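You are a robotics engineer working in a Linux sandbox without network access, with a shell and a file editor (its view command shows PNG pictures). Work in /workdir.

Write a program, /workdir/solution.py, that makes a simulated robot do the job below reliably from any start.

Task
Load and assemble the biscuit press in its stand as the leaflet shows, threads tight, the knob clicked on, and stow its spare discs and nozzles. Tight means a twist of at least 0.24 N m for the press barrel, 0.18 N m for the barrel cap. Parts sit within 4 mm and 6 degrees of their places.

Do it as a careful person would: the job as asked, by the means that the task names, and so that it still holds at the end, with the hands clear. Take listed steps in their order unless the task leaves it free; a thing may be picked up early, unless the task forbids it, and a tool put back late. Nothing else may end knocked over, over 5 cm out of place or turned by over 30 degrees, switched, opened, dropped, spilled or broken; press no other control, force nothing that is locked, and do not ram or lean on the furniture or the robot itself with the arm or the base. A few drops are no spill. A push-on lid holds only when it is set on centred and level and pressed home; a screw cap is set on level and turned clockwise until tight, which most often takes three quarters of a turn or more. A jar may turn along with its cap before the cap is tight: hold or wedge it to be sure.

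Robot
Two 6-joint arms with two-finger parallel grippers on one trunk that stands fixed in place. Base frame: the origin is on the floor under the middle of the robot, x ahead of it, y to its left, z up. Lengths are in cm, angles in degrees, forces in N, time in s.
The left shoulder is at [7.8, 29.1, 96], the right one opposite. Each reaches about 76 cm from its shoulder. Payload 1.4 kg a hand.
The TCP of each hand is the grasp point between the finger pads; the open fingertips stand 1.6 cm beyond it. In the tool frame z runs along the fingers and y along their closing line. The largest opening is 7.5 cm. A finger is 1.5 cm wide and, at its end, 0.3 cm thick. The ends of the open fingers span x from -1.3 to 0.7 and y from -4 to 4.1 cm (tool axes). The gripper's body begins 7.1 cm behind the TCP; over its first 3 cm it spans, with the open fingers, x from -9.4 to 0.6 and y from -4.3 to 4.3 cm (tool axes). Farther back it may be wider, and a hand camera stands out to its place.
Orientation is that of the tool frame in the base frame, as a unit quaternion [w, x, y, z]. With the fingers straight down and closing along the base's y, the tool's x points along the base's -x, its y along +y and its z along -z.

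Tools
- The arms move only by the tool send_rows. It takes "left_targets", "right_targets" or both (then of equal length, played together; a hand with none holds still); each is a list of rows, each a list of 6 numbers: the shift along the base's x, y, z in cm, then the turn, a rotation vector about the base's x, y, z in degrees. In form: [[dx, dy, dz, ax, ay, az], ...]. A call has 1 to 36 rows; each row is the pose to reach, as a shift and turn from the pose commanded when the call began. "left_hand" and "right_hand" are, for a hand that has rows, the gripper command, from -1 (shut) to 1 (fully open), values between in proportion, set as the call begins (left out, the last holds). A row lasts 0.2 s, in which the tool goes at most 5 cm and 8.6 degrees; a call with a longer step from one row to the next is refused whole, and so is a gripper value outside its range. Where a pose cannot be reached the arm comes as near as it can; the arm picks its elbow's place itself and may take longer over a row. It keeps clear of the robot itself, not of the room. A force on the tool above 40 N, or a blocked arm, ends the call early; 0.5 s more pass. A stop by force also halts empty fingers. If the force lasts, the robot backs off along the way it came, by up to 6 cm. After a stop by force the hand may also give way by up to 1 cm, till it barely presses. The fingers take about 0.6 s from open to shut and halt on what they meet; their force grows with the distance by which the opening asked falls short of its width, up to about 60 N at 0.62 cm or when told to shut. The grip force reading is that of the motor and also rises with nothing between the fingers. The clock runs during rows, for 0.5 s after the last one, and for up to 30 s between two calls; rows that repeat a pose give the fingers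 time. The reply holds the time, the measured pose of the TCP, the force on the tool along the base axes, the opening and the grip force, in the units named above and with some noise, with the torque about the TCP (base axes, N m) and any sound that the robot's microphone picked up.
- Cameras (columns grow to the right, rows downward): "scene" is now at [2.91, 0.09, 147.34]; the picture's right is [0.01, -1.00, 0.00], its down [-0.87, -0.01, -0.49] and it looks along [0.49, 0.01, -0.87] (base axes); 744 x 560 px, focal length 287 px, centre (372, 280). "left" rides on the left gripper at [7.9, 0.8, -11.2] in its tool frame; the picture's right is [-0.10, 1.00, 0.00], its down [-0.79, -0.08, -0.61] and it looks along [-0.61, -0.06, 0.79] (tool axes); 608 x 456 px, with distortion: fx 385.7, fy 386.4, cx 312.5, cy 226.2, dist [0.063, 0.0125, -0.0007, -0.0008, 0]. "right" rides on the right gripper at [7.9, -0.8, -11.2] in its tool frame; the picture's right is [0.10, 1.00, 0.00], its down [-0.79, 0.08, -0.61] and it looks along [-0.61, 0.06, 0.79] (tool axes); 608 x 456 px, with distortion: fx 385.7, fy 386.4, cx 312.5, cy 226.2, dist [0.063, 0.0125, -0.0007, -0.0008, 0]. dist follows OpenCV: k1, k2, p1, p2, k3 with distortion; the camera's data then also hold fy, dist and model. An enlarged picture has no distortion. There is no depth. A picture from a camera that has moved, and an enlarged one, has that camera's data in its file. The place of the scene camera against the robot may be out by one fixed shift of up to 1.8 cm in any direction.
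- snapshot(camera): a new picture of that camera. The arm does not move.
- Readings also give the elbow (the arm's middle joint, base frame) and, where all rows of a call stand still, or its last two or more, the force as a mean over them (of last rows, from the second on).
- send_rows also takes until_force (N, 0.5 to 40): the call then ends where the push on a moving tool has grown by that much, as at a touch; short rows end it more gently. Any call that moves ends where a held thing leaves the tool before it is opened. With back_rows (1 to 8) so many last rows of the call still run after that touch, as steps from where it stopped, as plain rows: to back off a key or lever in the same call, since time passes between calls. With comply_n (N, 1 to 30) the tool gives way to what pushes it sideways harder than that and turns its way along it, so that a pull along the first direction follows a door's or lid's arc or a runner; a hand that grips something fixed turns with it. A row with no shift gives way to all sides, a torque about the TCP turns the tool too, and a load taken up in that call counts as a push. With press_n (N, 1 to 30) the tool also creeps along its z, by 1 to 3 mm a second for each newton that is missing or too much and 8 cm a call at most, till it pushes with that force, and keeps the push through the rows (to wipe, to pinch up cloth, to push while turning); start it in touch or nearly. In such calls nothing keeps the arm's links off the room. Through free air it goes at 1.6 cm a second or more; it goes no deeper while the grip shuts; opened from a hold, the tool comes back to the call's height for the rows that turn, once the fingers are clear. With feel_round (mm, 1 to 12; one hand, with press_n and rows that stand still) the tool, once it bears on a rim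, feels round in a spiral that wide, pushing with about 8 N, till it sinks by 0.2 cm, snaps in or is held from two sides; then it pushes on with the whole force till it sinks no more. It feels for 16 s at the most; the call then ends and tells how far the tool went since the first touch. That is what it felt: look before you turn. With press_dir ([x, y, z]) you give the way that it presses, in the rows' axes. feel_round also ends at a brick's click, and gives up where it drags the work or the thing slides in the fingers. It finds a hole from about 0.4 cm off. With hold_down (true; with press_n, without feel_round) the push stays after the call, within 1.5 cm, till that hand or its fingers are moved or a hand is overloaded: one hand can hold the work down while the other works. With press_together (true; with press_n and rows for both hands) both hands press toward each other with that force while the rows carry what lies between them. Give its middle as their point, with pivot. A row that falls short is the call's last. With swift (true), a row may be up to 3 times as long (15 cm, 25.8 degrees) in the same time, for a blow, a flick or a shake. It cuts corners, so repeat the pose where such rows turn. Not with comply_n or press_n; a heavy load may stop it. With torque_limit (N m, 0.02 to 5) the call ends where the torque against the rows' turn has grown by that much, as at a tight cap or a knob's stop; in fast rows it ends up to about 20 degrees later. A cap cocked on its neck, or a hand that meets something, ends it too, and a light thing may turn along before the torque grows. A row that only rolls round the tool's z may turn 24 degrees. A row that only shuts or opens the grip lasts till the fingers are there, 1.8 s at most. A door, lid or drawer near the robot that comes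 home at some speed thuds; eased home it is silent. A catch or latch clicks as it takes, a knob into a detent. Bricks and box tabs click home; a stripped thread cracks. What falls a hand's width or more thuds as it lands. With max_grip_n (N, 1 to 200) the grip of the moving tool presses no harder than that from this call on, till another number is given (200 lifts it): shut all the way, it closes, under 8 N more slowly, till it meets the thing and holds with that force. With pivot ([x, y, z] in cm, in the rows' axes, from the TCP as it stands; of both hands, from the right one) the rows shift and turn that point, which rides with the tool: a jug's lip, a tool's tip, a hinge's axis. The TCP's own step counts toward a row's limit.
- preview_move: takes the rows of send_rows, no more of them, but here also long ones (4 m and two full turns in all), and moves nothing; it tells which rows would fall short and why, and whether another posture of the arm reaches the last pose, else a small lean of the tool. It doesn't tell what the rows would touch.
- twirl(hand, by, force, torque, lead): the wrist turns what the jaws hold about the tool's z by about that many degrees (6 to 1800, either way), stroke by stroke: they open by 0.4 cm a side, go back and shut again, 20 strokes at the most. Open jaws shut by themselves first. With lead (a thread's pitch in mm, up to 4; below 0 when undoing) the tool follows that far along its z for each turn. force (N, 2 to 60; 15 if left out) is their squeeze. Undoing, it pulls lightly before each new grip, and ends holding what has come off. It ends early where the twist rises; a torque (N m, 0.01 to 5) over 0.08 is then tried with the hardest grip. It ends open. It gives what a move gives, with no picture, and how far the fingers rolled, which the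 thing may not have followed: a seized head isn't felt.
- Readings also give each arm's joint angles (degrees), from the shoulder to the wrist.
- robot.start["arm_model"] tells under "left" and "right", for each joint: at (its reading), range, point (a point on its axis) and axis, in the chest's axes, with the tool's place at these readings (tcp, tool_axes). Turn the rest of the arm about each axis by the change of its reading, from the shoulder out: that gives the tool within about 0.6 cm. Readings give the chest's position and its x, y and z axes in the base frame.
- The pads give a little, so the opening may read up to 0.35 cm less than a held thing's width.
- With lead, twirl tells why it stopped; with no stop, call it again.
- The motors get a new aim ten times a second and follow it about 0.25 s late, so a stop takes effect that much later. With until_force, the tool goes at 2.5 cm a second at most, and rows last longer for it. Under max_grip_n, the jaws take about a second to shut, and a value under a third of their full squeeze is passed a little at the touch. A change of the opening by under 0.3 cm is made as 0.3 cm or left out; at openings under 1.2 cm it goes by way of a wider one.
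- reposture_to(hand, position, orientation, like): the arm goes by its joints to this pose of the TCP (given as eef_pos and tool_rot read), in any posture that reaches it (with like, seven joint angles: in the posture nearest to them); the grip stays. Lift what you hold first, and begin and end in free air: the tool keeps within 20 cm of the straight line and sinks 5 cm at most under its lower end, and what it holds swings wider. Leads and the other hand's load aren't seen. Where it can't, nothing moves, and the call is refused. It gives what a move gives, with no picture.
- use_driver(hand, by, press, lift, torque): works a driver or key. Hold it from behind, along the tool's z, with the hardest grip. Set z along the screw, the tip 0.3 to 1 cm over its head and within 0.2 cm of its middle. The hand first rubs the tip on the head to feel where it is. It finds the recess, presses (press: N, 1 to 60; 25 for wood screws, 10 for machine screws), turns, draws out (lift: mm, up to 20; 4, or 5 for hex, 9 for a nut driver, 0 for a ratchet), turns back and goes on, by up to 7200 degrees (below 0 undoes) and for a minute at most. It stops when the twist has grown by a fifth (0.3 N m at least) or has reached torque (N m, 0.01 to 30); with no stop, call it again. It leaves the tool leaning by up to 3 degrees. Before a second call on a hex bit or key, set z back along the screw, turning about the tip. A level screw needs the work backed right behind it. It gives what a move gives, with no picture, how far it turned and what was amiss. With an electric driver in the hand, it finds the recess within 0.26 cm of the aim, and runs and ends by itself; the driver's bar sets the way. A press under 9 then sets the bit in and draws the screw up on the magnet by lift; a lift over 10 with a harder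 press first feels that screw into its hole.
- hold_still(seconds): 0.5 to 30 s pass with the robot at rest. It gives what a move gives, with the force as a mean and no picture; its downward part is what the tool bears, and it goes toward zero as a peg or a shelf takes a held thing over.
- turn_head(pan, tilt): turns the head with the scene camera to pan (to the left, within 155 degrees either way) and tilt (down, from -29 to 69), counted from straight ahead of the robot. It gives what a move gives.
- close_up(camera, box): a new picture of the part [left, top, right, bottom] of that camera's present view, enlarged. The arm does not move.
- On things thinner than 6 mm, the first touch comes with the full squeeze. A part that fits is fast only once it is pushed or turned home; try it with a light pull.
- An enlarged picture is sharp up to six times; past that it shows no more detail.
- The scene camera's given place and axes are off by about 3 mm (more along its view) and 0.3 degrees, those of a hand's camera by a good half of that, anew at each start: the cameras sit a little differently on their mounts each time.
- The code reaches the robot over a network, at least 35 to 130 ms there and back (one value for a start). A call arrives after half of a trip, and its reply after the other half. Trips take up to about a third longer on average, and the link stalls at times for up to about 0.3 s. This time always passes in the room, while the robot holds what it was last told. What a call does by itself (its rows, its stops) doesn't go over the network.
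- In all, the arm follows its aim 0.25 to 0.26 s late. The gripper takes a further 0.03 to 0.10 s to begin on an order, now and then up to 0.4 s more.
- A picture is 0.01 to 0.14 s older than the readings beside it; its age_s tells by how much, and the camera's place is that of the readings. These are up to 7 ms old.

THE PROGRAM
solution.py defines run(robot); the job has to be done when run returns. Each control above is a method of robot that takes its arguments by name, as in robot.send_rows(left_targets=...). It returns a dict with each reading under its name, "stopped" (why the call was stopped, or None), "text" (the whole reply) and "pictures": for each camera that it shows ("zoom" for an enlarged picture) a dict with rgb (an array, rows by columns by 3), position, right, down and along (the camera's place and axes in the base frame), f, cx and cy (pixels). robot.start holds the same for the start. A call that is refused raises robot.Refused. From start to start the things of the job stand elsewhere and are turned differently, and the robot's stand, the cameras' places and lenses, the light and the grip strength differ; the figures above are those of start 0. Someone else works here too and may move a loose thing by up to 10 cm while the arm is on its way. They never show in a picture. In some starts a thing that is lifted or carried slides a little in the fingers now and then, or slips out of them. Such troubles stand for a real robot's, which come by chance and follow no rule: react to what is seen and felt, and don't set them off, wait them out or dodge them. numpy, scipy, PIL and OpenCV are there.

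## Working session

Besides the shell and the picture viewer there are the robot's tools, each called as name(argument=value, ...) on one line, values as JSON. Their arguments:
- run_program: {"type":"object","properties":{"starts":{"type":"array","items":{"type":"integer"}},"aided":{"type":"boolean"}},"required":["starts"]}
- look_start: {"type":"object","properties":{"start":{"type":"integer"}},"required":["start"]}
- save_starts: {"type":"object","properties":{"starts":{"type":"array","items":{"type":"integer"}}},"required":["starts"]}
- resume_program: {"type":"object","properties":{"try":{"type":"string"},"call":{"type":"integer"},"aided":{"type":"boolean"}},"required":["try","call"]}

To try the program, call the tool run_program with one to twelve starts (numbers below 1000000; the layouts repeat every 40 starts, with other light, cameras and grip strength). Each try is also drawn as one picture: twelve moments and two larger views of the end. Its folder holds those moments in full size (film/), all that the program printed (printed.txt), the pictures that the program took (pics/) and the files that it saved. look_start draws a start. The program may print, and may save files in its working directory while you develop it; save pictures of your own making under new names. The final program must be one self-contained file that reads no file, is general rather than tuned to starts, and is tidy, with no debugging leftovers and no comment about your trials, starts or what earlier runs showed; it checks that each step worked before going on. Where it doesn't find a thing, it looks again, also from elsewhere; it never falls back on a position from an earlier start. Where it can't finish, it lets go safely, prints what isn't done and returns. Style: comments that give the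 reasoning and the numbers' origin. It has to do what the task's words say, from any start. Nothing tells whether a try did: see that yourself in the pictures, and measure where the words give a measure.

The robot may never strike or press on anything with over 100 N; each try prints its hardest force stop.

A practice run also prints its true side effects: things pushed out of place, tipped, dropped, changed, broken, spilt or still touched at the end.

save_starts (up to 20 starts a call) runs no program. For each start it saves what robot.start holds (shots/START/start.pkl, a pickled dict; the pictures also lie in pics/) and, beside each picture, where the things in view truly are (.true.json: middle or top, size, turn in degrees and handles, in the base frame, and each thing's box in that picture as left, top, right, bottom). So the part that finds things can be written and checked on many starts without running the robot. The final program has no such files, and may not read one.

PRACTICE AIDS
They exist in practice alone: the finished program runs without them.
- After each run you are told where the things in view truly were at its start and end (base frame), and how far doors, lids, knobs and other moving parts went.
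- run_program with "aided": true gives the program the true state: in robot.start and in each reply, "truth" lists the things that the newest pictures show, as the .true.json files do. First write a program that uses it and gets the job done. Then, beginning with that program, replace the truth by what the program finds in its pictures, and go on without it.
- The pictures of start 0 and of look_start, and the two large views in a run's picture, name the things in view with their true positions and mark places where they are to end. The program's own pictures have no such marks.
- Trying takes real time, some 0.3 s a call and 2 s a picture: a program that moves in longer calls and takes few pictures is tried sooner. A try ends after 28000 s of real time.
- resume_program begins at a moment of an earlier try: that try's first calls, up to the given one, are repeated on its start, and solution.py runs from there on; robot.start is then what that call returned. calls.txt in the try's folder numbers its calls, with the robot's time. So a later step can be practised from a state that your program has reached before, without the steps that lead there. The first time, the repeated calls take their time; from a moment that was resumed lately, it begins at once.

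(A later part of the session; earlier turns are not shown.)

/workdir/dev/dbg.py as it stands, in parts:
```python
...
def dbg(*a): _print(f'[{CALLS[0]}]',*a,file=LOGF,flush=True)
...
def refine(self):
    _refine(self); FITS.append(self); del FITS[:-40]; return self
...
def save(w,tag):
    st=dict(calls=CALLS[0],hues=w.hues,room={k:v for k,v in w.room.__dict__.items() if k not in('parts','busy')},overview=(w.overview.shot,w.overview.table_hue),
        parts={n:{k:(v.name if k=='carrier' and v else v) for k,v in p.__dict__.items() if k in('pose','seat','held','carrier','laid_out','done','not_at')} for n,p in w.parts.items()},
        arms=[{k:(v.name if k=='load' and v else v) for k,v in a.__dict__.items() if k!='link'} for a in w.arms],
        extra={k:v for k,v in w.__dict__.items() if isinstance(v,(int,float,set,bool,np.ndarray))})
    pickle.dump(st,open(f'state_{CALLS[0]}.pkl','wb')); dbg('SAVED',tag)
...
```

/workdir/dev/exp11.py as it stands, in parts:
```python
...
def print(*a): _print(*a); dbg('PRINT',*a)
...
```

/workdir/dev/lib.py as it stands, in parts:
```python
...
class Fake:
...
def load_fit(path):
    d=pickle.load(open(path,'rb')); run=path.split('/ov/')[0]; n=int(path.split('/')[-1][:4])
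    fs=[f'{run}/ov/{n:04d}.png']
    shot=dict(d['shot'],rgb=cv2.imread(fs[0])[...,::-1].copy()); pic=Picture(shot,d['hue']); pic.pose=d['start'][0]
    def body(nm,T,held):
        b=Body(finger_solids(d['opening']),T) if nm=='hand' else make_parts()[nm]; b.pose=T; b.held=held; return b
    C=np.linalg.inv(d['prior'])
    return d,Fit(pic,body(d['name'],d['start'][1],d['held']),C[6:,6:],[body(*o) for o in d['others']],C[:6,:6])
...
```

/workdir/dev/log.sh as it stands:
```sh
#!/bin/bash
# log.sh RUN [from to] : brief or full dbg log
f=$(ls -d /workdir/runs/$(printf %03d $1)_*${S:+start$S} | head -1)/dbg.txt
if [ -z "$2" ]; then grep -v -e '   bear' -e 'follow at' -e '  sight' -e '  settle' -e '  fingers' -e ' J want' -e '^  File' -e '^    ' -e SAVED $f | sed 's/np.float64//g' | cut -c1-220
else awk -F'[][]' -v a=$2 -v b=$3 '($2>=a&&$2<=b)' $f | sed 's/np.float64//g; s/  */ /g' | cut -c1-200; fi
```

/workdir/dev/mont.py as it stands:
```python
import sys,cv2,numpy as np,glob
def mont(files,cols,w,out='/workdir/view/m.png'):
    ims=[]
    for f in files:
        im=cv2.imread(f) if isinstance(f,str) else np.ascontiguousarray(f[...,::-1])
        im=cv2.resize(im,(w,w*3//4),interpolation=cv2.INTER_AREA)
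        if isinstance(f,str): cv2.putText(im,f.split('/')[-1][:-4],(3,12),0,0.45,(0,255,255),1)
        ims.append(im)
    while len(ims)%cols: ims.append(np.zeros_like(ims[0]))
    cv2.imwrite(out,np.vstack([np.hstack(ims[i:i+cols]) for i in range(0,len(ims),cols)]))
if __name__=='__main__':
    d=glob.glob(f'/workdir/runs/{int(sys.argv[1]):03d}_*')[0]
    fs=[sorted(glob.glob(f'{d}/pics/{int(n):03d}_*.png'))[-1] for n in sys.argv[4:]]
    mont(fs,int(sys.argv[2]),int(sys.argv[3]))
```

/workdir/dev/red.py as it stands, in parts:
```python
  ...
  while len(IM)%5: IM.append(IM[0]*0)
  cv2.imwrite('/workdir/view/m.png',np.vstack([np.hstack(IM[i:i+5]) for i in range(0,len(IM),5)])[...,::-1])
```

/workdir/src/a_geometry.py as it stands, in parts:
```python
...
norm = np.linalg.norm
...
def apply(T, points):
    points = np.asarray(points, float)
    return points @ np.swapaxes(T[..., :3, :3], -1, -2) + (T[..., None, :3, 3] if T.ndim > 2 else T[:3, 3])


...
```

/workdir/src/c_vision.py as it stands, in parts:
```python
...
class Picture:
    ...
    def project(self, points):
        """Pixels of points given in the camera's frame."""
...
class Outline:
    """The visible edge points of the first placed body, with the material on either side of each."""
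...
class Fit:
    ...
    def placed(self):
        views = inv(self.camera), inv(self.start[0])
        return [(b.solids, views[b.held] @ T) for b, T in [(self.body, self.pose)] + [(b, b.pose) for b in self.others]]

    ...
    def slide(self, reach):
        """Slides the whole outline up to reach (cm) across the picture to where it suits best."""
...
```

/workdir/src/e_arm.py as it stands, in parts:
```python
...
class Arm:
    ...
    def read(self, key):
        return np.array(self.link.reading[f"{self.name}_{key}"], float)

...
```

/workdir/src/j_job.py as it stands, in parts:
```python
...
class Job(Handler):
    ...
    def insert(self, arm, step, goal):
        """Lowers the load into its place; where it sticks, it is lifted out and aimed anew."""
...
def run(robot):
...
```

```bash
cd /workdir && cat > dev/fol.py <<'EOF'
import pickle,numpy as np,sys,glob
np.set_printoptions(precision=2,suppress=True,linewidth=220,floatmode='fixed')
def load(d):
    f=open(d+'/follows.pkl','rb'); L=[]
    while True:
        try: L.append(pickle.load(f))
        except EOFError: return L
if __name__=='__main__':
    for r in load(glob.glob('/workdir/runs/'+sys.argv[1])[0]):
        if int(sys.argv[2])<=r['c']<=int(sys.argv[3]): print(r['c'],'want',r['path'][-1]-r['q0'],'got',r['q']-r['q0'],'d',r['drag'][0,1:5],r['drag'][1,1:5],'Fz',r['F'][2])
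    print(r['q'])
EOF
python3 dev/fol.py 049_start38 549 582; python3 - <<'EOF'
import sys; sys.path.insert(0,'/workdir/dev')
from fol import *
print([r['q'] for r in load('/workdir/runs/049_start38') if r['c']==560])
EOF
```

```text
550 want [ -2.50  35.53 -49.03  10.85  -1.06  -2.00] got [ -2.40  36.00 -49.80  11.30  -1.20  -2.20] d [1.81 1.12 0.97 1.19] [1.76 1.36 1.79 1.63] Fz -1.7
551 want [-0.10 -0.61  3.27 -2.82  0.14  0.20] got [ 0.00  0.00  2.00 -1.90  0.30  0.30] d [1.57 1.12 0.73 1.19] [1.76 1.12 1.79 1.55] Fz -0.2
553 want [ 0.00 -0.03  0.73 -0.64 -0.16  0.00] got [-0.10  0.10  0.20 -0.30 -0.10  0.00] d [1.57 1.28 0.73 1.09] [2.00 1.12 1.79 1.55] Fz -1.6
554 want [ 0.00 -0.02  0.72 -0.56 -0.34  0.01] got [ 0.00 -0.10 -0.10 -0.10 -0.10  0.00] d [1.57 1.28 0.73 1.09] [2.00 1.12 1.79 1.58] Fz -0.4
555 want [ 0.00 -0.04  1.32 -0.94 -0.25  0.01] got [ 0.00  0.00  0.90 -0.50 -0.30  0.00] d [1.57 1.28 0.73 1.09] [2.00 1.12 1.79 1.67] Fz -1.1
556 want [ 0.00 -0.01  0.70 -0.70  0.05 -0.00] got [ 0.00  0.00  0.00 -0.10  0.00  0.00] d [1.57 1.28 0.73 1.09] [2.00 1.12 1.79 1.63] Fz -0.8
557 want [ 0.00 -0.01  1.27 -1.18  0.05 -0.00] got [ 0.00  0.00  0.80 -0.80  0.00  0.00] d [1.57 1.28 0.73 1.09] [2.00 1.12 1.79 1.63] Fz -0.2
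558 want [ 0.00  0.00  0.68 -0.59  0.05 -0.00] got [-0.10  0.00  0.30 -0.50  0.00  0.00] d [1.57 1.28 0.73 1.09] [2.00 1.12 1.79 1.63] Fz -0.2
559 want [ 0.00  0.02  1.22 -0.96 -0.23  0.01] got [ 0.00  0.00  0.40 -0.70 -0.30  0.00] d [1.57 1.28 0.73 1.09] [2.00 1.12 1.79 1.63] Fz 1.5
560 want [ 0.00  0.01  0.66 -0.12  0.06 -0.00] got [ 0.00  0.00  0.10 -0.10  0.10  0.00] d [1.57 1.28 0.73 1.09] [2.00 1.12 1.79 1.59] Fz -0.1
561 want [ 0.00  0.03  1.19 -0.67 -0.04  0.00] got [ 0.00  0.00  0.10 -0.10  0.00  0.00] d [1.57 1.28 0.73 1.09] [2.00 1.12 1.79 1.59] Fz 1.4
562 want [ 0.00  0.06  1.71 -1.22 -0.04  0.00] got [ 0.00  0.10  0.60 -1.30  0.00  0.00] d [1.57 1.28 0.73 1.09] [2.00 1.12 1.79 1.59] Fz -0.1
563 want [ 0.00  0.03  0.64  0.51 -0.04  0.00] got [ 0.00 -0.10  0.00  0.70  0.00  0.00] d [1.55 1.28 0.73 1.09] [2.00 1.12 1.75 1.59] Fz 1.1
564 want [ 0.00  0.05  1.16 -0.67 -0.04  0.00] got [ 0.00  0.00  0.10 -0.30  0.00  0.00] d [1.55 1.28 0.62 1.09] [2.00 1.12 1.75 1.59] Fz 1.8
565 want [ 0.00 -0.02 -1.10  2.02 -0.00  0.00] got [ 0.00  0.00 -0.90  1.20  0.00  0.00] d [1.55 1.28 0.62 1.09] [2.00 1.12 1.75 1.59] Fz 0.2
566 want [ 0.00  0.01  0.66 -0.04 -0.00  0.00] got [ 0.00  0.00  0.60 -0.80  0.00  0.00] d [1.55 1.28 0.86 1.09] [2.00 1.24 1.75 1.59] Fz 0.7
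567 want [ 0.00  0.02  0.65  0.15 -0.00  0.00] got [ 0.00 -0.10  0.20  0.00  0.00  0.00] d [1.55 1.28 0.86 1.09] [2.00 1.24 1.75 1.59] Fz 0.7
568 want [ 0.00  0.05  1.17 -0.57 -0.00  0.00] got [ 0.00  0.00  0.50 -0.90  0.00  0.00] d [1.55 1.28 0.95 1.09] [2.00 1.24 1.75 1.59] Fz 2.8
569 want [ 0.00  0.03  0.63  0.35 -0.00  0.00] got [-0.10  0.00  0.10  0.00  0.00  0.00] d [1.55 1.28 0.95 1.09] [2.00 1.24 1.75 1.59] Fz 0.5
570 want [ 0.35 -0.48  2.04 -1.03  0.62 -0.30] got [ 0.10 -1.10  1.90 -1.80  0.20 -0.50] d [1.55 1.28 1.16 1.09] [2.00 1.24 1.75 1.59] Fz 0.6
571 want [ 0.00  0.13  1.60 -0.71 -0.33  0.01] got [ 0.00  0.00  1.20 -2.50 -0.20  0.00] d [1.55 1.28 1.16 1.33] [1.76 1.24 1.51 1.59] Fz 4.2
572 want [ 0.25  0.58 -1.57  3.82  0.62  0.20] got [ 0.10  0.50 -2.80  3.90  0.70  0.30] d [1.55 1.28 1.16 1.33] [1.76 1.24 1.51 1.59] Fz 2.0
573 want [-0.00  0.06  1.15 -0.07 -0.46  0.01] got [-0.10 -0.10  0.90 -1.20 -0.60 -0.10] d [1.55 1.28 1.16 1.33] [1.76 1.24 1.51 1.59] Fz 1.8
574 want [ 0.00 -0.04 -1.06  2.20 -0.47  0.01] got [ 0.00  0.00 -1.10  2.00 -0.40  0.10] d [1.55 1.28 1.16 1.33] [1.76 1.24 1.51 1.59] Fz 1.4
575 want [ 0.00  0.02  0.64 -0.38 -0.06  0.00] got [-0.10  0.00  0.30 -0.50  0.00  0.00] d [1.55 1.28 1.28 1.33] [1.76 1.22 1.51 1.64] Fz 0.3
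576 want [ 0.00  0.06  1.16 -0.74 -0.34  0.01] got [ 0.00  0.00  0.70 -0.90 -0.20  0.00] d [1.55 1.28 1.28 1.33] [1.76 1.22 1.43 1.64] Fz 1.2
577 want [ 0.00  0.04  0.62 -0.02 -0.14  0.00] got [0.00 0.00 0.00 0.00 0.00 0.00] d [1.55 1.28 1.28 1.33] [1.76 1.22 1.33 1.67] Fz 1.3
578 want [ 0.00  0.07  1.12 -0.56 -0.14  0.00] got [ 0.00  0.00  0.70 -1.10 -0.10  0.00] d [1.55 1.28 1.28 1.33] [1.76 1.22 1.33 1.67] Fz 2.2
579 want [ 0.46  0.61 -1.00  1.92  1.28 -0.00] got [ 0.40  0.20 -1.80  2.20  1.30  0.00] d [1.55 1.28 1.28 1.33] [1.76 1.22 1.33 1.67] Fz 0.0
580 want [ 0.00  0.05  1.16 -0.59 -0.19  0.01] got [-0.10  0.00  0.10 -0.10 -0.40  0.00] d [1.79 1.28 1.11 1.32] [1.76 0.98 1.33 1.67] Fz 1.1
581 want [ 0.00  0.09  1.67 -1.14 -0.08  0.00] got [ 0.00  0.10  0.30 -0.40  0.00  0.00] d [1.79 1.28 1.11 1.32] [1.76 0.98 1.57 1.54] Fz 0.5
582 want [ 0.00  0.15  2.13 -1.60 -0.08  0.00] got [ 0.00  0.00  0.80 -1.70  0.00  0.00] d [1.78 1.28 1.11 1.32] [1.76 0.98 1.79 1.59] Fz 2.1
[-44.90  -0.10  94.30  79.40  90.10  -0.40]
[array([34.40, 42.80, 60.70, 43.90, 92.40,  8.30])]
```

```bash
cd /workdir && cat > dev/fol2.py <<'EOF'
exec(open('/workdir/dev/lib.py').read())
from fol import load
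rows=[]
for k,d in enumerate(sorted(glob.glob('/workdir/runs/049_*'))):
    for r in load(d):
        if abs(r['F'][2])>1.3: continue
        at=r['q0'].copy(); way=np.zeros(6); run=np.zeros(6); last=np.zeros(6)
        for q in r['path']:
            mv=np.abs(q-at)>0.06; nw=np.where(mv,np.sign(q-at),way); run=np.where(nw==way,run,0)+np.where(mv,np.abs(q-at),0); last=np.where(mv,np.abs(q-at),0); way=nw; at=np.where(mv,q,at)
        for j in range(6):
            if way[j]:
                dr=r['drag'][0 if way[j]>0 else 1,j]; lag=dr+(at[j]-r['q'][j])*way[j]
                rows.append((k*2+(r['arm']=='right'),j,way[j],run[j],len(r['path']),lag,dr,abs(r['q'][j]-r['q0'][j]),last[j],*r['q']))
R=np.array(rows); np.save('/workdir/dev/fol.npy',R)
bins=[0.06,0.2,0.4,0.7,1.2,2,4,10,200]
for j in range(6):
  for w in (1,-1):
    s=R[(R[:,1]==j)&(R[:,2]==w)]
    print(j,'+' if w>0 else '-',' | '.join(f"{np.median(x[:,5]):.2f}±{x[:,5].std():.2f}({len(x)},{(x[:,7]<0.15).mean():.1f})" if len(x:=s[(s[:,3]>=a)&(s[:,3]<b)])>2 else '--' for a,b in zip(bins,bins[1:])))
EOF
python3 dev/fol2.py
```

```text
0 + 0.45±0.17(128,0.7) | 0.48±0.20(45,0.4) | 0.48±0.12(37,0.0) | 0.48±0.15(33,0.0) | 0.35±0.28(13,0.0) | 0.36±0.25(17,0.0) | 0.42±0.10(12,0.0) | 0.22±0.33(214,0.0)
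0 - 0.57±0.20(166,0.8) | 0.79±0.26(78,0.5) | 0.88±0.30(57,0.3) | 0.83±0.55(31,0.3) | 0.59±0.37(14,0.0) | 0.48±0.15(18,0.0) | 0.58±0.16(54,0.0) | 0.45±0.27(200,0.0)
1 + 1.59±0.38(188,0.7) | 1.79±0.39(219,0.4) | 1.68±0.49(107,0.2) | 1.68±0.63(68,0.1) | 1.57±0.61(74,0.1) | 1.54±0.55(123,0.0) | 1.46±0.54(95,0.1) | 1.47±0.50(180,0.0)
1 - 1.99±0.42(71,0.7) | 2.14±0.56(59,0.5) | 2.06±0.47(85,0.3) | 2.14±0.49(49,0.1) | 2.08±0.50(52,0.0) | 2.16±0.51(103,0.0) | 1.79±0.67(120,0.0) | 1.28±0.57(166,0.0)
2 + 0.63±0.42(133,0.5) | 0.70±0.50(110,0.4) | 0.93±0.45(210,0.2) | 0.96±0.64(161,0.1) | 0.85±0.66(106,0.0) | 0.92±0.76(117,0.0) | 0.80±0.39(88,0.0) | 0.84±0.42(219,0.0)
2 - 1.24±0.57(41,0.5) | 1.37±0.49(72,0.3) | 1.32±0.47(57,0.2) | 1.43±0.90(58,0.2) | 1.39±0.72(60,0.0) | 1.29±1.00(108,0.0) | 1.31±1.35(107,0.0) | 1.15±0.81(205,0.0)
3 + 1.31±0.37(109,0.4) | 1.44±0.44(135,0.4) | 1.39±0.46(73,0.2) | 1.49±0.52(41,0.1) | 1.46±0.53(21,0.0) | 1.49±1.05(64,0.0) | 1.37±0.82(228,0.0) | 1.38±0.53(201,0.0)
3 - 1.37±0.41(100,0.5) | 1.32±0.43(216,0.3) | 1.35±0.44(287,0.1) | 1.53±0.50(195,0.1) | 1.47±0.74(85,0.1) | 1.42±0.63(110,0.0) | 1.43±0.40(213,0.0) | 1.43±0.49(182,0.0)
4 + 1.12±0.28(269,0.6) | 1.20±0.33(185,0.3) | 1.20±0.41(121,0.1) | 1.14±0.48(63,0.0) | 1.17±0.26(84,0.0) | 1.11±0.18(22,0.0) | 1.13±0.26(46,0.0) | 1.20±0.25(106,0.0)
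4 - 1.16±0.25(257,0.6) | 1.21±0.30(162,0.3) | 1.28±0.40(116,0.1) | 1.29±0.37(52,0.0) | 1.29±0.38(72,0.0) | 1.10±0.30(30,0.0) | 1.24±0.25(33,0.0) | 1.27±0.30(97,0.0)
5 + 0.75±0.27(91,0.3) | 0.79±0.31(56,0.1) | 0.87±0.36(50,0.0) | 0.94±0.21(21,0.0) | 0.82±0.28(15,0.0) | 0.78±0.35(18,0.0) | 0.76±0.47(23,0.0) | 1.09±0.28(237,0.0)
5 - 0.92±0.26(121,0.5) | 0.98±0.33(90,0.2) | 1.07±0.45(42,0.3) | 1.02±0.46(36,0.1) | 0.92±0.25(11,0.0) | 1.01±0.29(9,0.0) | 0.98±0.25(18,0.0) | 1.12±0.28(252,0.0)
```

```bash
cd /workdir && cat > dev/zoomfit.py <<'EOF'
# zoomfit.py NAME HELD(0/1/2=any) N RUNGLOB... : enlarged crops of fits, redone with the present code
exec(open('/workdir/dev/lib.py').read())
def fits_of(name,held,globs):
    out=[]
    for a in globs:
        for f in sorted(glob.glob(f'/workdir/runs/{a}*/ov/*.pkl')):
            p=pickle.load(open(f,'rb'))
            if name in p['name'] and (held==2 or p['held']==held): out.append(f)
    return out
def crop(ft,size=330,dots=True,text=''):
    pic=ft.picture; px=pic.project(apply(ft.placed()[0][1],ft.body.corners)); c=(px.min(0)+px.max(0))/2; h=np.ptp(px,axis=0).max()*0.62
    s=size/(2*h); M=np.array([[s,0,size/2-s*c[0]],[0,s,size/2-s*c[1]]])
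    im=cv2.warpAffine(np.asarray(pic.shot['rgb']),M,(size,size),flags=cv2.INTER_CUBIC)
    if dots:
        o=Outline(pic,ft.placed())
        for p in o.pixels: cv2.circle(im,tuple((M@np.r_[p,1]).round().astype(int)),1,(255,0,255),-1)
    cv2.putText(im,text,(2,12),0,0.45,(255,255,0)); return im
def sheet(ims,cols):
    ims=ims+[ims[0]*0]*(-len(ims)%cols); cv2.imwrite('/workdir/view/m.png',np.vstack([np.hstack(ims[i:i+cols]) for i in range(0,len(ims),cols)])[...,::-1])
if __name__=='__main__':
    fs=fits_of(sys.argv[1],int(sys.argv[2]),sys.argv[4:]); n=int(sys.argv[3]); ims=[]
    for f in [fs[i] for i in np.linspace(0,len(fs)-1,min(n,len(fs))).astype(int)]:
        d,ft=load_fit(f); ft.slide(0.6).refine(); ims.append(crop(ft,text=f"{f.split('/')[-3][-7:]} {f[-10:-6]} {ft.score:.2f}"))
    sheet(ims,5)
EOF
python3 dev/zoomfit.py knob 1 15 046 049
```

```text
(no output)
```

View /workdir/view/m.png

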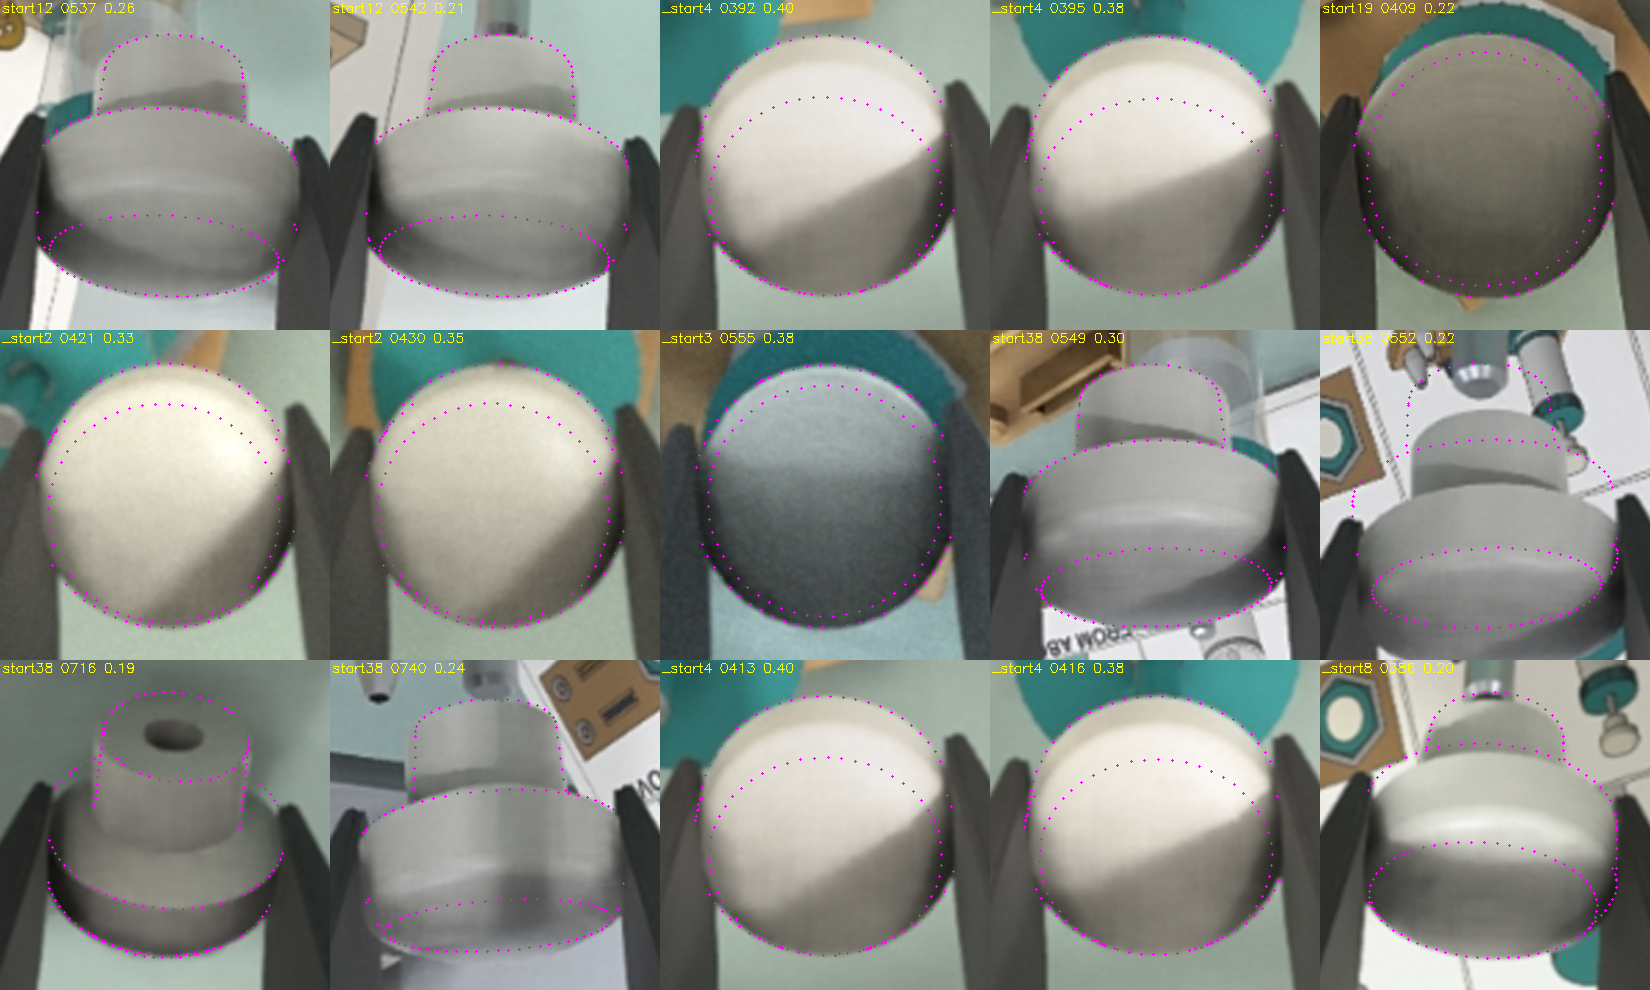

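```bash
cd /workdir && python3 dev/zoomfit.py nozzle 2 25 042 046 049
```

```text
(no output)
```

View /workdir/view/m.png

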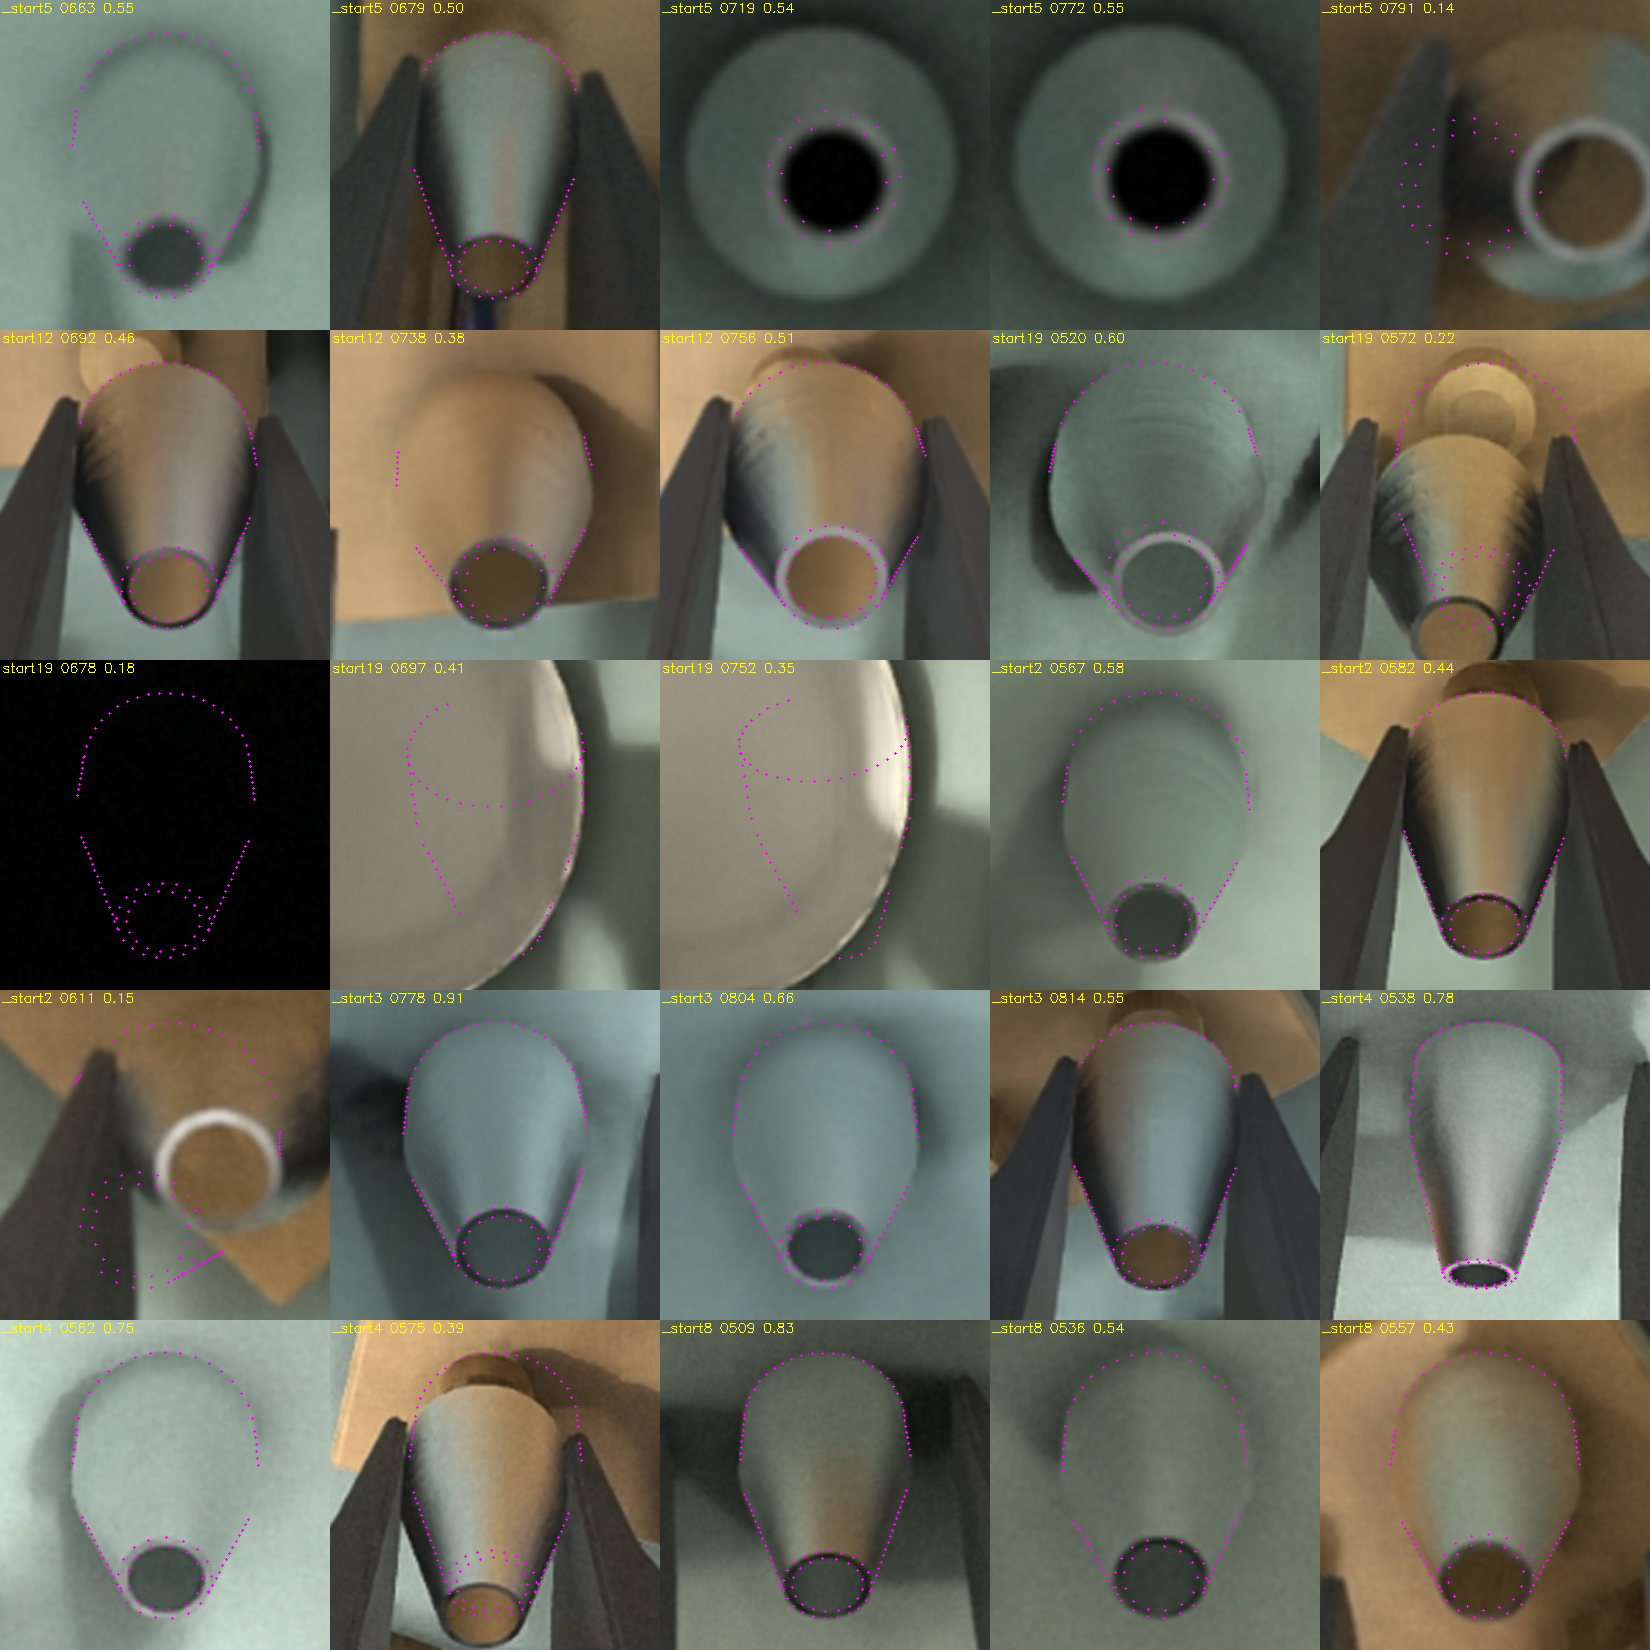

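```bash
cd /workdir && python3 - <<'EOF'
import re,glob,numpy as np
for d in sorted(glob.glob('runs/04*/dbg.txt')):
    for l in open(d):
        if 'sight_load' in l:
            v=np.array([float(x) for x in l.split('body [')[1].strip(' ]\n').split()])
            if np.linalg.norm(v[:3])>0.45 or np.linalg.norm(v[3:])>5 or 'False' in l: print(d[5:16],re.sub(r'cam \[.*?\]','',l.strip())[:120])
        if 'left the tool' in l and 'TEXT' in l: print(d[5:16],l[:90])
EOF
S=3 dev/log.sh 49 73 90 | cut -c1-150; S=3 dev/log.sh 49 268 284 | cut -c1-150;  S=3 dev/log.sh 49 328 338 | cut -c1-150; S=3 dev/log.sh 49 631 683 | cut -c1-150
```

```text
042_start5/ [787]   sight_load second nozzle True sc 0.27 col 0.75 seen 6  body [ 0.31  0.49  0.01 -1.6   0.66  1.25]
046_start12 [147]   sight_load barrel True sc 0.35 col 0.45 seen 35  body [-0.08  0.1   0.44  1.07  0.41 -0.33]
046_start12 [542]   sight_load knob False sc 0.21 col 0.64 seen 21  body [-0.02 -0.03  0.01 -0.3  -0.01  0.2 ]
046_start12 [661]   sight_load yellow disc True sc 0.44 col 0.80 seen 11  body [ 0.01 -0.52 -0.08  0.04 -0.27 -0.72]
046_start3/ [101]   sight_load barrel True sc 0.37 col 0.61 seen 75  body [ 0.26 -0.24 -0.35  3.06 -2.18 -0.38]
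049_start19 [527]   sight_load first nozzle True sc 0.26 col 0.59 seen 16  body [-0.4   0.17 -0.13  2.23  2.65  1.08]
049_start19 [651]   sight_load first nozzle True sc 0.45 col 0.89 seen 14  body [ 0.44 -0.12  0.56  0.22 -1.2   0.03]
049_start2/ [611]   sight_load second nozzle False sc 0.15 col 0.73 seen 13  body [-0.53  0.48 -0.08  1.24 -3.24  0.47]
049_start3/ [136]   sight_load barrel True sc 0.30 col 0.48 seen 49  body [ 0.05  0.07 -0.53 -0.36  0.18  0.01]
049_start3/ [337] TEXT send_rows stopped in row 7 (right hand): the held thing left the tool; the comm
049_start38 [330]   sight_load dough True sc 0.58 col 0.92 seen 13  body [-0.06  0.01 -0.45 -1.36 -0.09  0.82]
049_start38 [552]   sight_load knob False sc 0.22 col 0.79 seen 22  body [-0.12 -0.03 -0.68  0.76  1.96  0.18]
049_start38 [716]   sight_load knob False sc 0.19 col 0.57 seen 24  body [ 0.03 -0.01  0.06 -1.85  1.11  0.81]
049_start4/ [242]   sight_load dough True sc 0.32 col 0.94 seen 14  body [-0.02  0.42 -0.32  2.04  1.11  0.08]
049_start4/ [575]   sight_load second nozzle True sc 0.39 col 0.70 seen 15  body [-0.04  0.55 -0.01  0.73 -0.62 -0.04]
049_start8/ [110]   sight_load barrel True sc 0.30 col 0.41 seen 66  body [ 0.02  0.09 -0.77 -0.03 -0.43  0.06]
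049_start8/ [380]   sight_load knob False sc 0.21 col 0.63 seen 20  body [ 0.06 -0.02 -0.1   1.59  1.6  -0.26]
049_start8/ [386]   sight_load knob False sc 0.20 col 0.71 seen 22  body [-0.16  0.12  0.04  2.02 -0.02 -1.25]
[73] fingers 6.4 -> 6.42 0.0
[76] sight barrel True sc 0.52 col 0.81 seen 86 cam [ 0.04 -0.15 0.4 -0.12 0.01 -0.02] body [-0.12 0.31 -0.06 5.22 -0.07 4.72]
[78] sight barrel False sc 0.05 col 0.31 seen 73 cam [-0.08 -0.04 -0.09 0.15 0.11 0.01] body [ 0.09 0.12 0.01 -4.16 -0.71 7.13]
[80] settle 2 calls, miss [ 0.11 -0.1 -0.06] [ 0.32 -0.16 -0.08]
[82] sight barrel False sc 0.16 col 0.45 seen 57 cam [ 0.27 0.15 -0.67 -0.33 0.17 -0.05] body [-0.17 -0.13 0.11 -1.52 0.01 -3.17]
[90] PRINT At the barrel: the left hand does not get where it should.
[269] sight stand True sc 0.77 col 0.94 seen 157 cam [-0.09 -0.02 -0.24 0.13 0.5 0.06] body [ 0.07 0. 0. -0. -0. 0.01]
[269] sight barrel False sc 0.18 col 0.38 seen 31 cam [-0.09 -0.01 0.02 -0. -0.1 -0.03] body [ 0.02 0. -0. -0.04 0.23 0. ]
[269] sight_load dough True sc 0.41 col 0.93 seen 14 cam [ 0. 0. 0. 0. 0. -0.] body [-0.19 -0.18 -0.24 -0.58 0.88 0.14]
[276] settle 7 calls, miss [ 0.29 -0.16 0.06] [-0.02 -0.05 0.27]
[277] sight stand True sc 0.75 col 0.95 seen 164 cam [ 0.09 0.04 -0.04 0.06 0.16 0.05] body [-0.02 -0.05 0. -0. -0. -0.12]
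[277] sight barrel False sc 0.20 col 0.41 seen 32 cam [-0.09 -0.02 0.01 -0. -0.1 -0.03] body [ 0.02 0.01 -0. 0. 0.31 -0. ]
[277] sight_load dough True sc 0.43 col 0.92 seen 14 cam [-0. 0. -0. -0. 0. -0.] body [ 0.11 -0. 0.05 0.33 -0.85 -0.04]
[284] settle 7 calls, miss [ 0.03 -0. 0.34] [0.01 0.68 0.35]
[284] PRINT At the dough: the barrel is not seen in its place.
[329] sight stand True sc 0.82 col 0.90 seen 80 cam [ 0.05 -0.01 0.08 0.13 0.07 0. ] body [-0.01 -0.01 -0. -0. -0. -0.02]
[329] sight barrel True sc 0.35 col 0.42 seen 31 cam [-0.02 0.08 0.02 -0.06 -0.01 -0.01] body [ 0. -0.02 -0. 0.2 0.01 -0. ]
[329] sight_load dough True sc 0.33 col 0.94 seen 14 cam [-0. -0. 0. 0. 0. 0.] body [ 0.02 0.14 -0.14 0.76 -0.96 -0.35]
[330] settle 1 calls, miss [ 0.05 -0.07 0.06] [-0. -0.3 -0.3]
[331] sight stand True sc 0.81 col 0.91 seen 86 cam [ 0.03 -0.03 -0. 0.02 0.02 -0.01] body [-0.03 0.04 -0. -0. -0. -0.04]
[331] sight barrel True sc 0.32 col 0.39 seen 32 cam [-0.03 0.03 0. -0.02 -0.08 0. ] body [-0. -0.01 0. 0.12 0.12 0. ]
[331] sight_load dough True sc 0.41 col 0.94 seen 14 cam [-0. 0. 0. 0. -0. 0.] body [ 0.04 0.02 -0.1 -0.28 0.51 0.17]
[331] settle 0 calls, miss [-0.02 -0.08 0.16] [ 0.28 -0.74 -0.51]
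[332] follow at [34.55 -6.57 86.68] miss [-0.01 -0.06 -0.01 -0.25 0.08 0.02] F [-0.5 -0.4 -0.4]
[333] follow at [34.52 -6.65 86.48] miss [ 0.02 0.01 -0.08 -0.04 0.02 0. ] F [-0.6 -0.5 -0.7]
[334] follow at [34.58 -6.53 86.21] miss [-0.05 -0.1 -0.04 -0.13 -0.04 0.02] F [0. 0.8 0.1]
[335] follow at [34.43 -6.74 85.73] miss [ 0.1 0.09 0.21 0.04 -0.06 0. ] F [-0.7 -0.5 -0.8]
[336] follow at [34.51 -6.66 85.56] miss [ 0.02 0.01 -0.15 0.04 -0.07 0. ] F [ 0.5 0. -0.4]
[337] TEXT send_rows stopped in row 7 (right hand): the held thing left the tool; the commanded pose is now the measured one ["right joints allow a tu
[338] PRINT At the dough: the right arm was stopped: stopped in row 7 (right hand): the held thing left the tool; the commanded pose is now the measur
[631] fingers 2.4 -> 2.36 0.1
[633] sight blue disc True sc 0.73 col 0.84 seen 13 cam [-0.01 0.01 -0.08 0.05 0.1 -0. ] body [ 0.47 -0.69 0.02 0.15 -2.12 -0.21]
[635] sight blue disc True sc 0.49 col 0.75 seen 10 cam [ 0.12 0.07 -0.18 0.07 -0.09 0.03] body [-0.34 -0.25 0.04 -0.02 0.31 0.11]
[642] settle 7 calls, miss [ 0.11 0.17 -0.18] [ 0.36 0.62 -0.12]
[644] sight blue disc True sc 0.60 col 0.78 seen 8 cam [ 0.02 -0.01 -0.03 0. -0.01 0.01] body [-0.08 0.03 0.01 -0. 0.21 -1.4 ]
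[651] settle 7 calls, miss [-0.01 0.17 0.06] [-0.1 1.07 -0.68]
[652] fingers 0 -> 1.45 25.2
[652] PRINT At the blue disc: the fingers did not close on the blue disc.
[654] fingers 2.95 -> 2.95 0.1
[664] look_round {'stand': [35, -1, 75], 'drying': [36, -25, 75], 'saucer': [22, -1, 74], 'blue d': [35, -29, 77], 'yellow': [39, -28, 77], 'first ': 
[664] find_missing [] 0.0s
[665] fingers 2.4 -> 2.35 0.1
[667] sight blue disc True sc 0.62 col 0.82 seen 13 cam [-0.01 0.01 0. 0.01 -0.03 -0. ] body [ 0.48 -0.45 -0. -0.11 1.45 0.66]
[669] sight blue disc True sc 0.32 col 0.68 seen 10 cam [ 0.17 -0.04 0.09 -0.02 -0.17 0.03] body [-0.5 0.12 -0.02 -0.3 2.56 4.19]
[673] settle 4 calls, miss [0.06 0.02 0.35] [-0.34 0.58 -0.51]
[675] sight blue disc True sc 0.45 col 0.66 seen 8 cam [-0. 0.08 0.11 -0.01 0.06 0. ] body [-0.01 -0.24 -0.03 0.2 -2.13 -2.41]
[682] settle 7 calls, miss [ 0. 0.21 -0.39] [ 0.4 0.38 -0.05]
[683] fingers 0 -> 1.45 25.7
[683] PRINT At the blue disc: the fingers did not close on the blue disc.
```

```bash
cd /workdir && python3 - <<'EOF'
import cv2,numpy as np,glob
fs=[glob.glob(f'runs/049_start3/ov/{n:04d}_?.jpg')[0] for n in (76,78,82,277,635,644)]
ims=[cv2.resize(cv2.imread(f),(640,480)) for f in fs]
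cv2.imwrite('view/m.png',np.vstack([np.hstack(ims[:3]),np.hstack(ims[3:])]))
EOF
python3 dev/fol.py 049_start3 636 651;python3 dev/fol.py 049_start3 83 90; grep -A1 '^\[84\]' runs/049_start3/calls.txt | head -3; sed -n '88,90p' runs/049_start3/calls.txt | cut -c1-300
```

```text
636 want [ 0.30  1.45  1.08 -3.31 -0.46  0.49] got [ 0.60  1.00  1.90 -4.30  0.00  0.70] d [1.84 1.25 0.48 1.19] [1.52 1.05 1.79 1.67] Fz 0.2
637 want [ 0.00  0.00  0.00  0.26  0.67 -0.01] got [ 0.10 -0.10  0.00  0.00  1.40  0.00] d [2.08 1.01 0.48 1.19] [1.52 1.05 1.55 1.67] Fz 0.3
638 want [-0.40  0.55 -0.82  0.99 -1.86 -0.21] got [-0.10  0.10  0.00  0.00 -1.20 -0.10] d [2.08 1.01 0.64 0.95] [1.52 1.05 1.55 1.67] Fz 0.4
639 want [ 0.00  0.00  0.00  0.27  0.46 -0.00] got [ 0.10 -0.10  0.50  0.00  0.90  0.00] d [2.31 1.01 0.88 0.95] [1.52 1.29 1.55 1.67] Fz -0.5
640 want [-0.40  0.55 -1.32  0.99 -1.56 -0.11] got [-0.10  0.20 -0.50  0.00 -1.10  0.00] d [2.31 1.01 1.04 0.71] [1.52 1.29 1.55 1.67] Fz 0.2
641 want [ 0.00  0.00  0.00  0.20  0.65 -0.01] got [ 0.10 -0.10  0.00  0.00  0.90  0.00] d [2.31 1.01 1.28 0.71] [1.52 1.53 1.55 1.67] Fz 0.3
642 want [-0.40  0.45 -0.82  0.99 -1.36 -0.11] got [-0.10  0.00  0.00  0.00 -0.80 -0.10] d [2.31 1.01 1.40 0.56] [1.52 1.53 1.55 1.67] Fz -0.7
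643 want [-0.30  3.06 -0.16 -2.29 -0.56 -0.01] got [ 0.00  3.10 -0.30 -2.90 -0.20  0.10] d [2.31 1.01 1.64 0.56] [1.52 1.77 1.55 1.67] Fz -0.5
645 want [-0.56  0.16 -0.39  1.39 -1.71 -1.16] got [-0.30  0.00 -0.50  1.40 -1.30 -1.00] d [2.29 1.01 1.64 0.56] [1.52 1.68 1.31 1.67] Fz -0.1
646 want [-0.26  0.16  0.11 -0.01 -0.41 -0.16] got [ 0.00  0.00  2.00 -0.10  0.00 -0.10] d [2.31 1.01 1.63 0.56] [1.52 1.62 1.31 1.67] Fz 0.0
647 want [-0.26  0.16 -1.89  0.09 -0.41 -0.06] got [ 0.00  0.20 -2.10  0.20 -0.20  0.00] d [2.31 0.77 1.63 0.56] [1.52 1.62 1.31 1.67] Fz 0.0
648 want [ 0.00  0.00  0.00  0.16  0.74 -0.01] got [0.10 0.00 0.20 0.00 0.80 0.00] d [2.29 0.77 1.57 0.56] [1.52 1.49 1.31 1.67] Fz -0.4
649 want [ 0.00  0.00  0.00 -0.02  0.34 -0.01] got [0.10 0.00 0.10 0.00 0.30 0.00] d [2.29 0.77 1.66 0.52] [1.52 1.49 1.31 1.67] Fz -0.7
650 want [-0.46 -0.04 -0.09 -0.11 -1.31 -0.06] got [-0.10 -0.10  0.30 -0.90 -0.80  0.00] d [2.29 0.77 1.66 0.55] [1.52 1.49 1.31 1.67] Fz -0.6
651 want [ 0.00  0.00  0.00  0.31  0.79 -0.01] got [0.10 0.00 0.00 0.00 1.00 0.00] d [2.29 0.77 1.66 0.55] [1.52 1.73 1.07 1.67] Fz -1.2
[-45.50  -0.90  95.10  79.90  90.30   0.00]
83 want [ 0.11  1.16  0.02 -0.46  0.27 -0.02] got [ 0.10  0.00  0.00  0.00  0.10 -0.10] d [1.24 1.10 1.29 1.20] [1.55 1.00 1.79 1.24] Fz 5.4
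84 want [ 0.01  1.16  0.02 -0.46  0.17  0.08] got [0.00 0.00 0.00 0.00 0.00 0.00] d [1.24 1.10 1.29 1.20] [1.55 1.00 1.79 1.24] Fz 5.1
85 want [ 0.01  1.16  0.02 -0.46  0.17  0.08] got [-0.10  0.00  0.00  0.00  0.00  0.00] d [1.24 1.10 1.29 1.20] [1.55 1.00 1.79 1.24] Fz 3.8
86 want [ 0.11  1.16  0.02 -0.46  0.17  0.08] got [0.00 0.00 0.00 0.00 0.00 0.00] d [1.24 1.10 1.29 1.20] [1.55 1.00 1.79 1.24] Fz 5.0
87 want [ 0.11  1.16  0.02 -0.46  0.17  0.08] got [0.00 0.00 0.00 0.00 0.00 0.00] d [1.24 1.10 1.29 1.20] [1.55 1.00 1.79 1.24] Fz 5.9
88 want [ 0.11  1.16  0.02 -0.46  0.17  0.08] got [0.00 0.00 0.00 0.00 0.00 0.00] d [1.24 1.10 1.29 1.20] [1.55 1.00 1.79 1.24] Fz 6.1
89 want [ 0.11  1.16  0.02 -0.46  0.17  0.08] got [0.00 0.00 0.00 0.00 0.00 0.00] d [1.24 1.10 1.29 1.20] [1.55 1.00 1.79 1.24] Fz 4.1
[-45.50  -0.90  95.10  79.90  90.30   0.00]
88 182.2 s send_rows
89 183.8 s send_rows
90 184.5 s reposture_to
```

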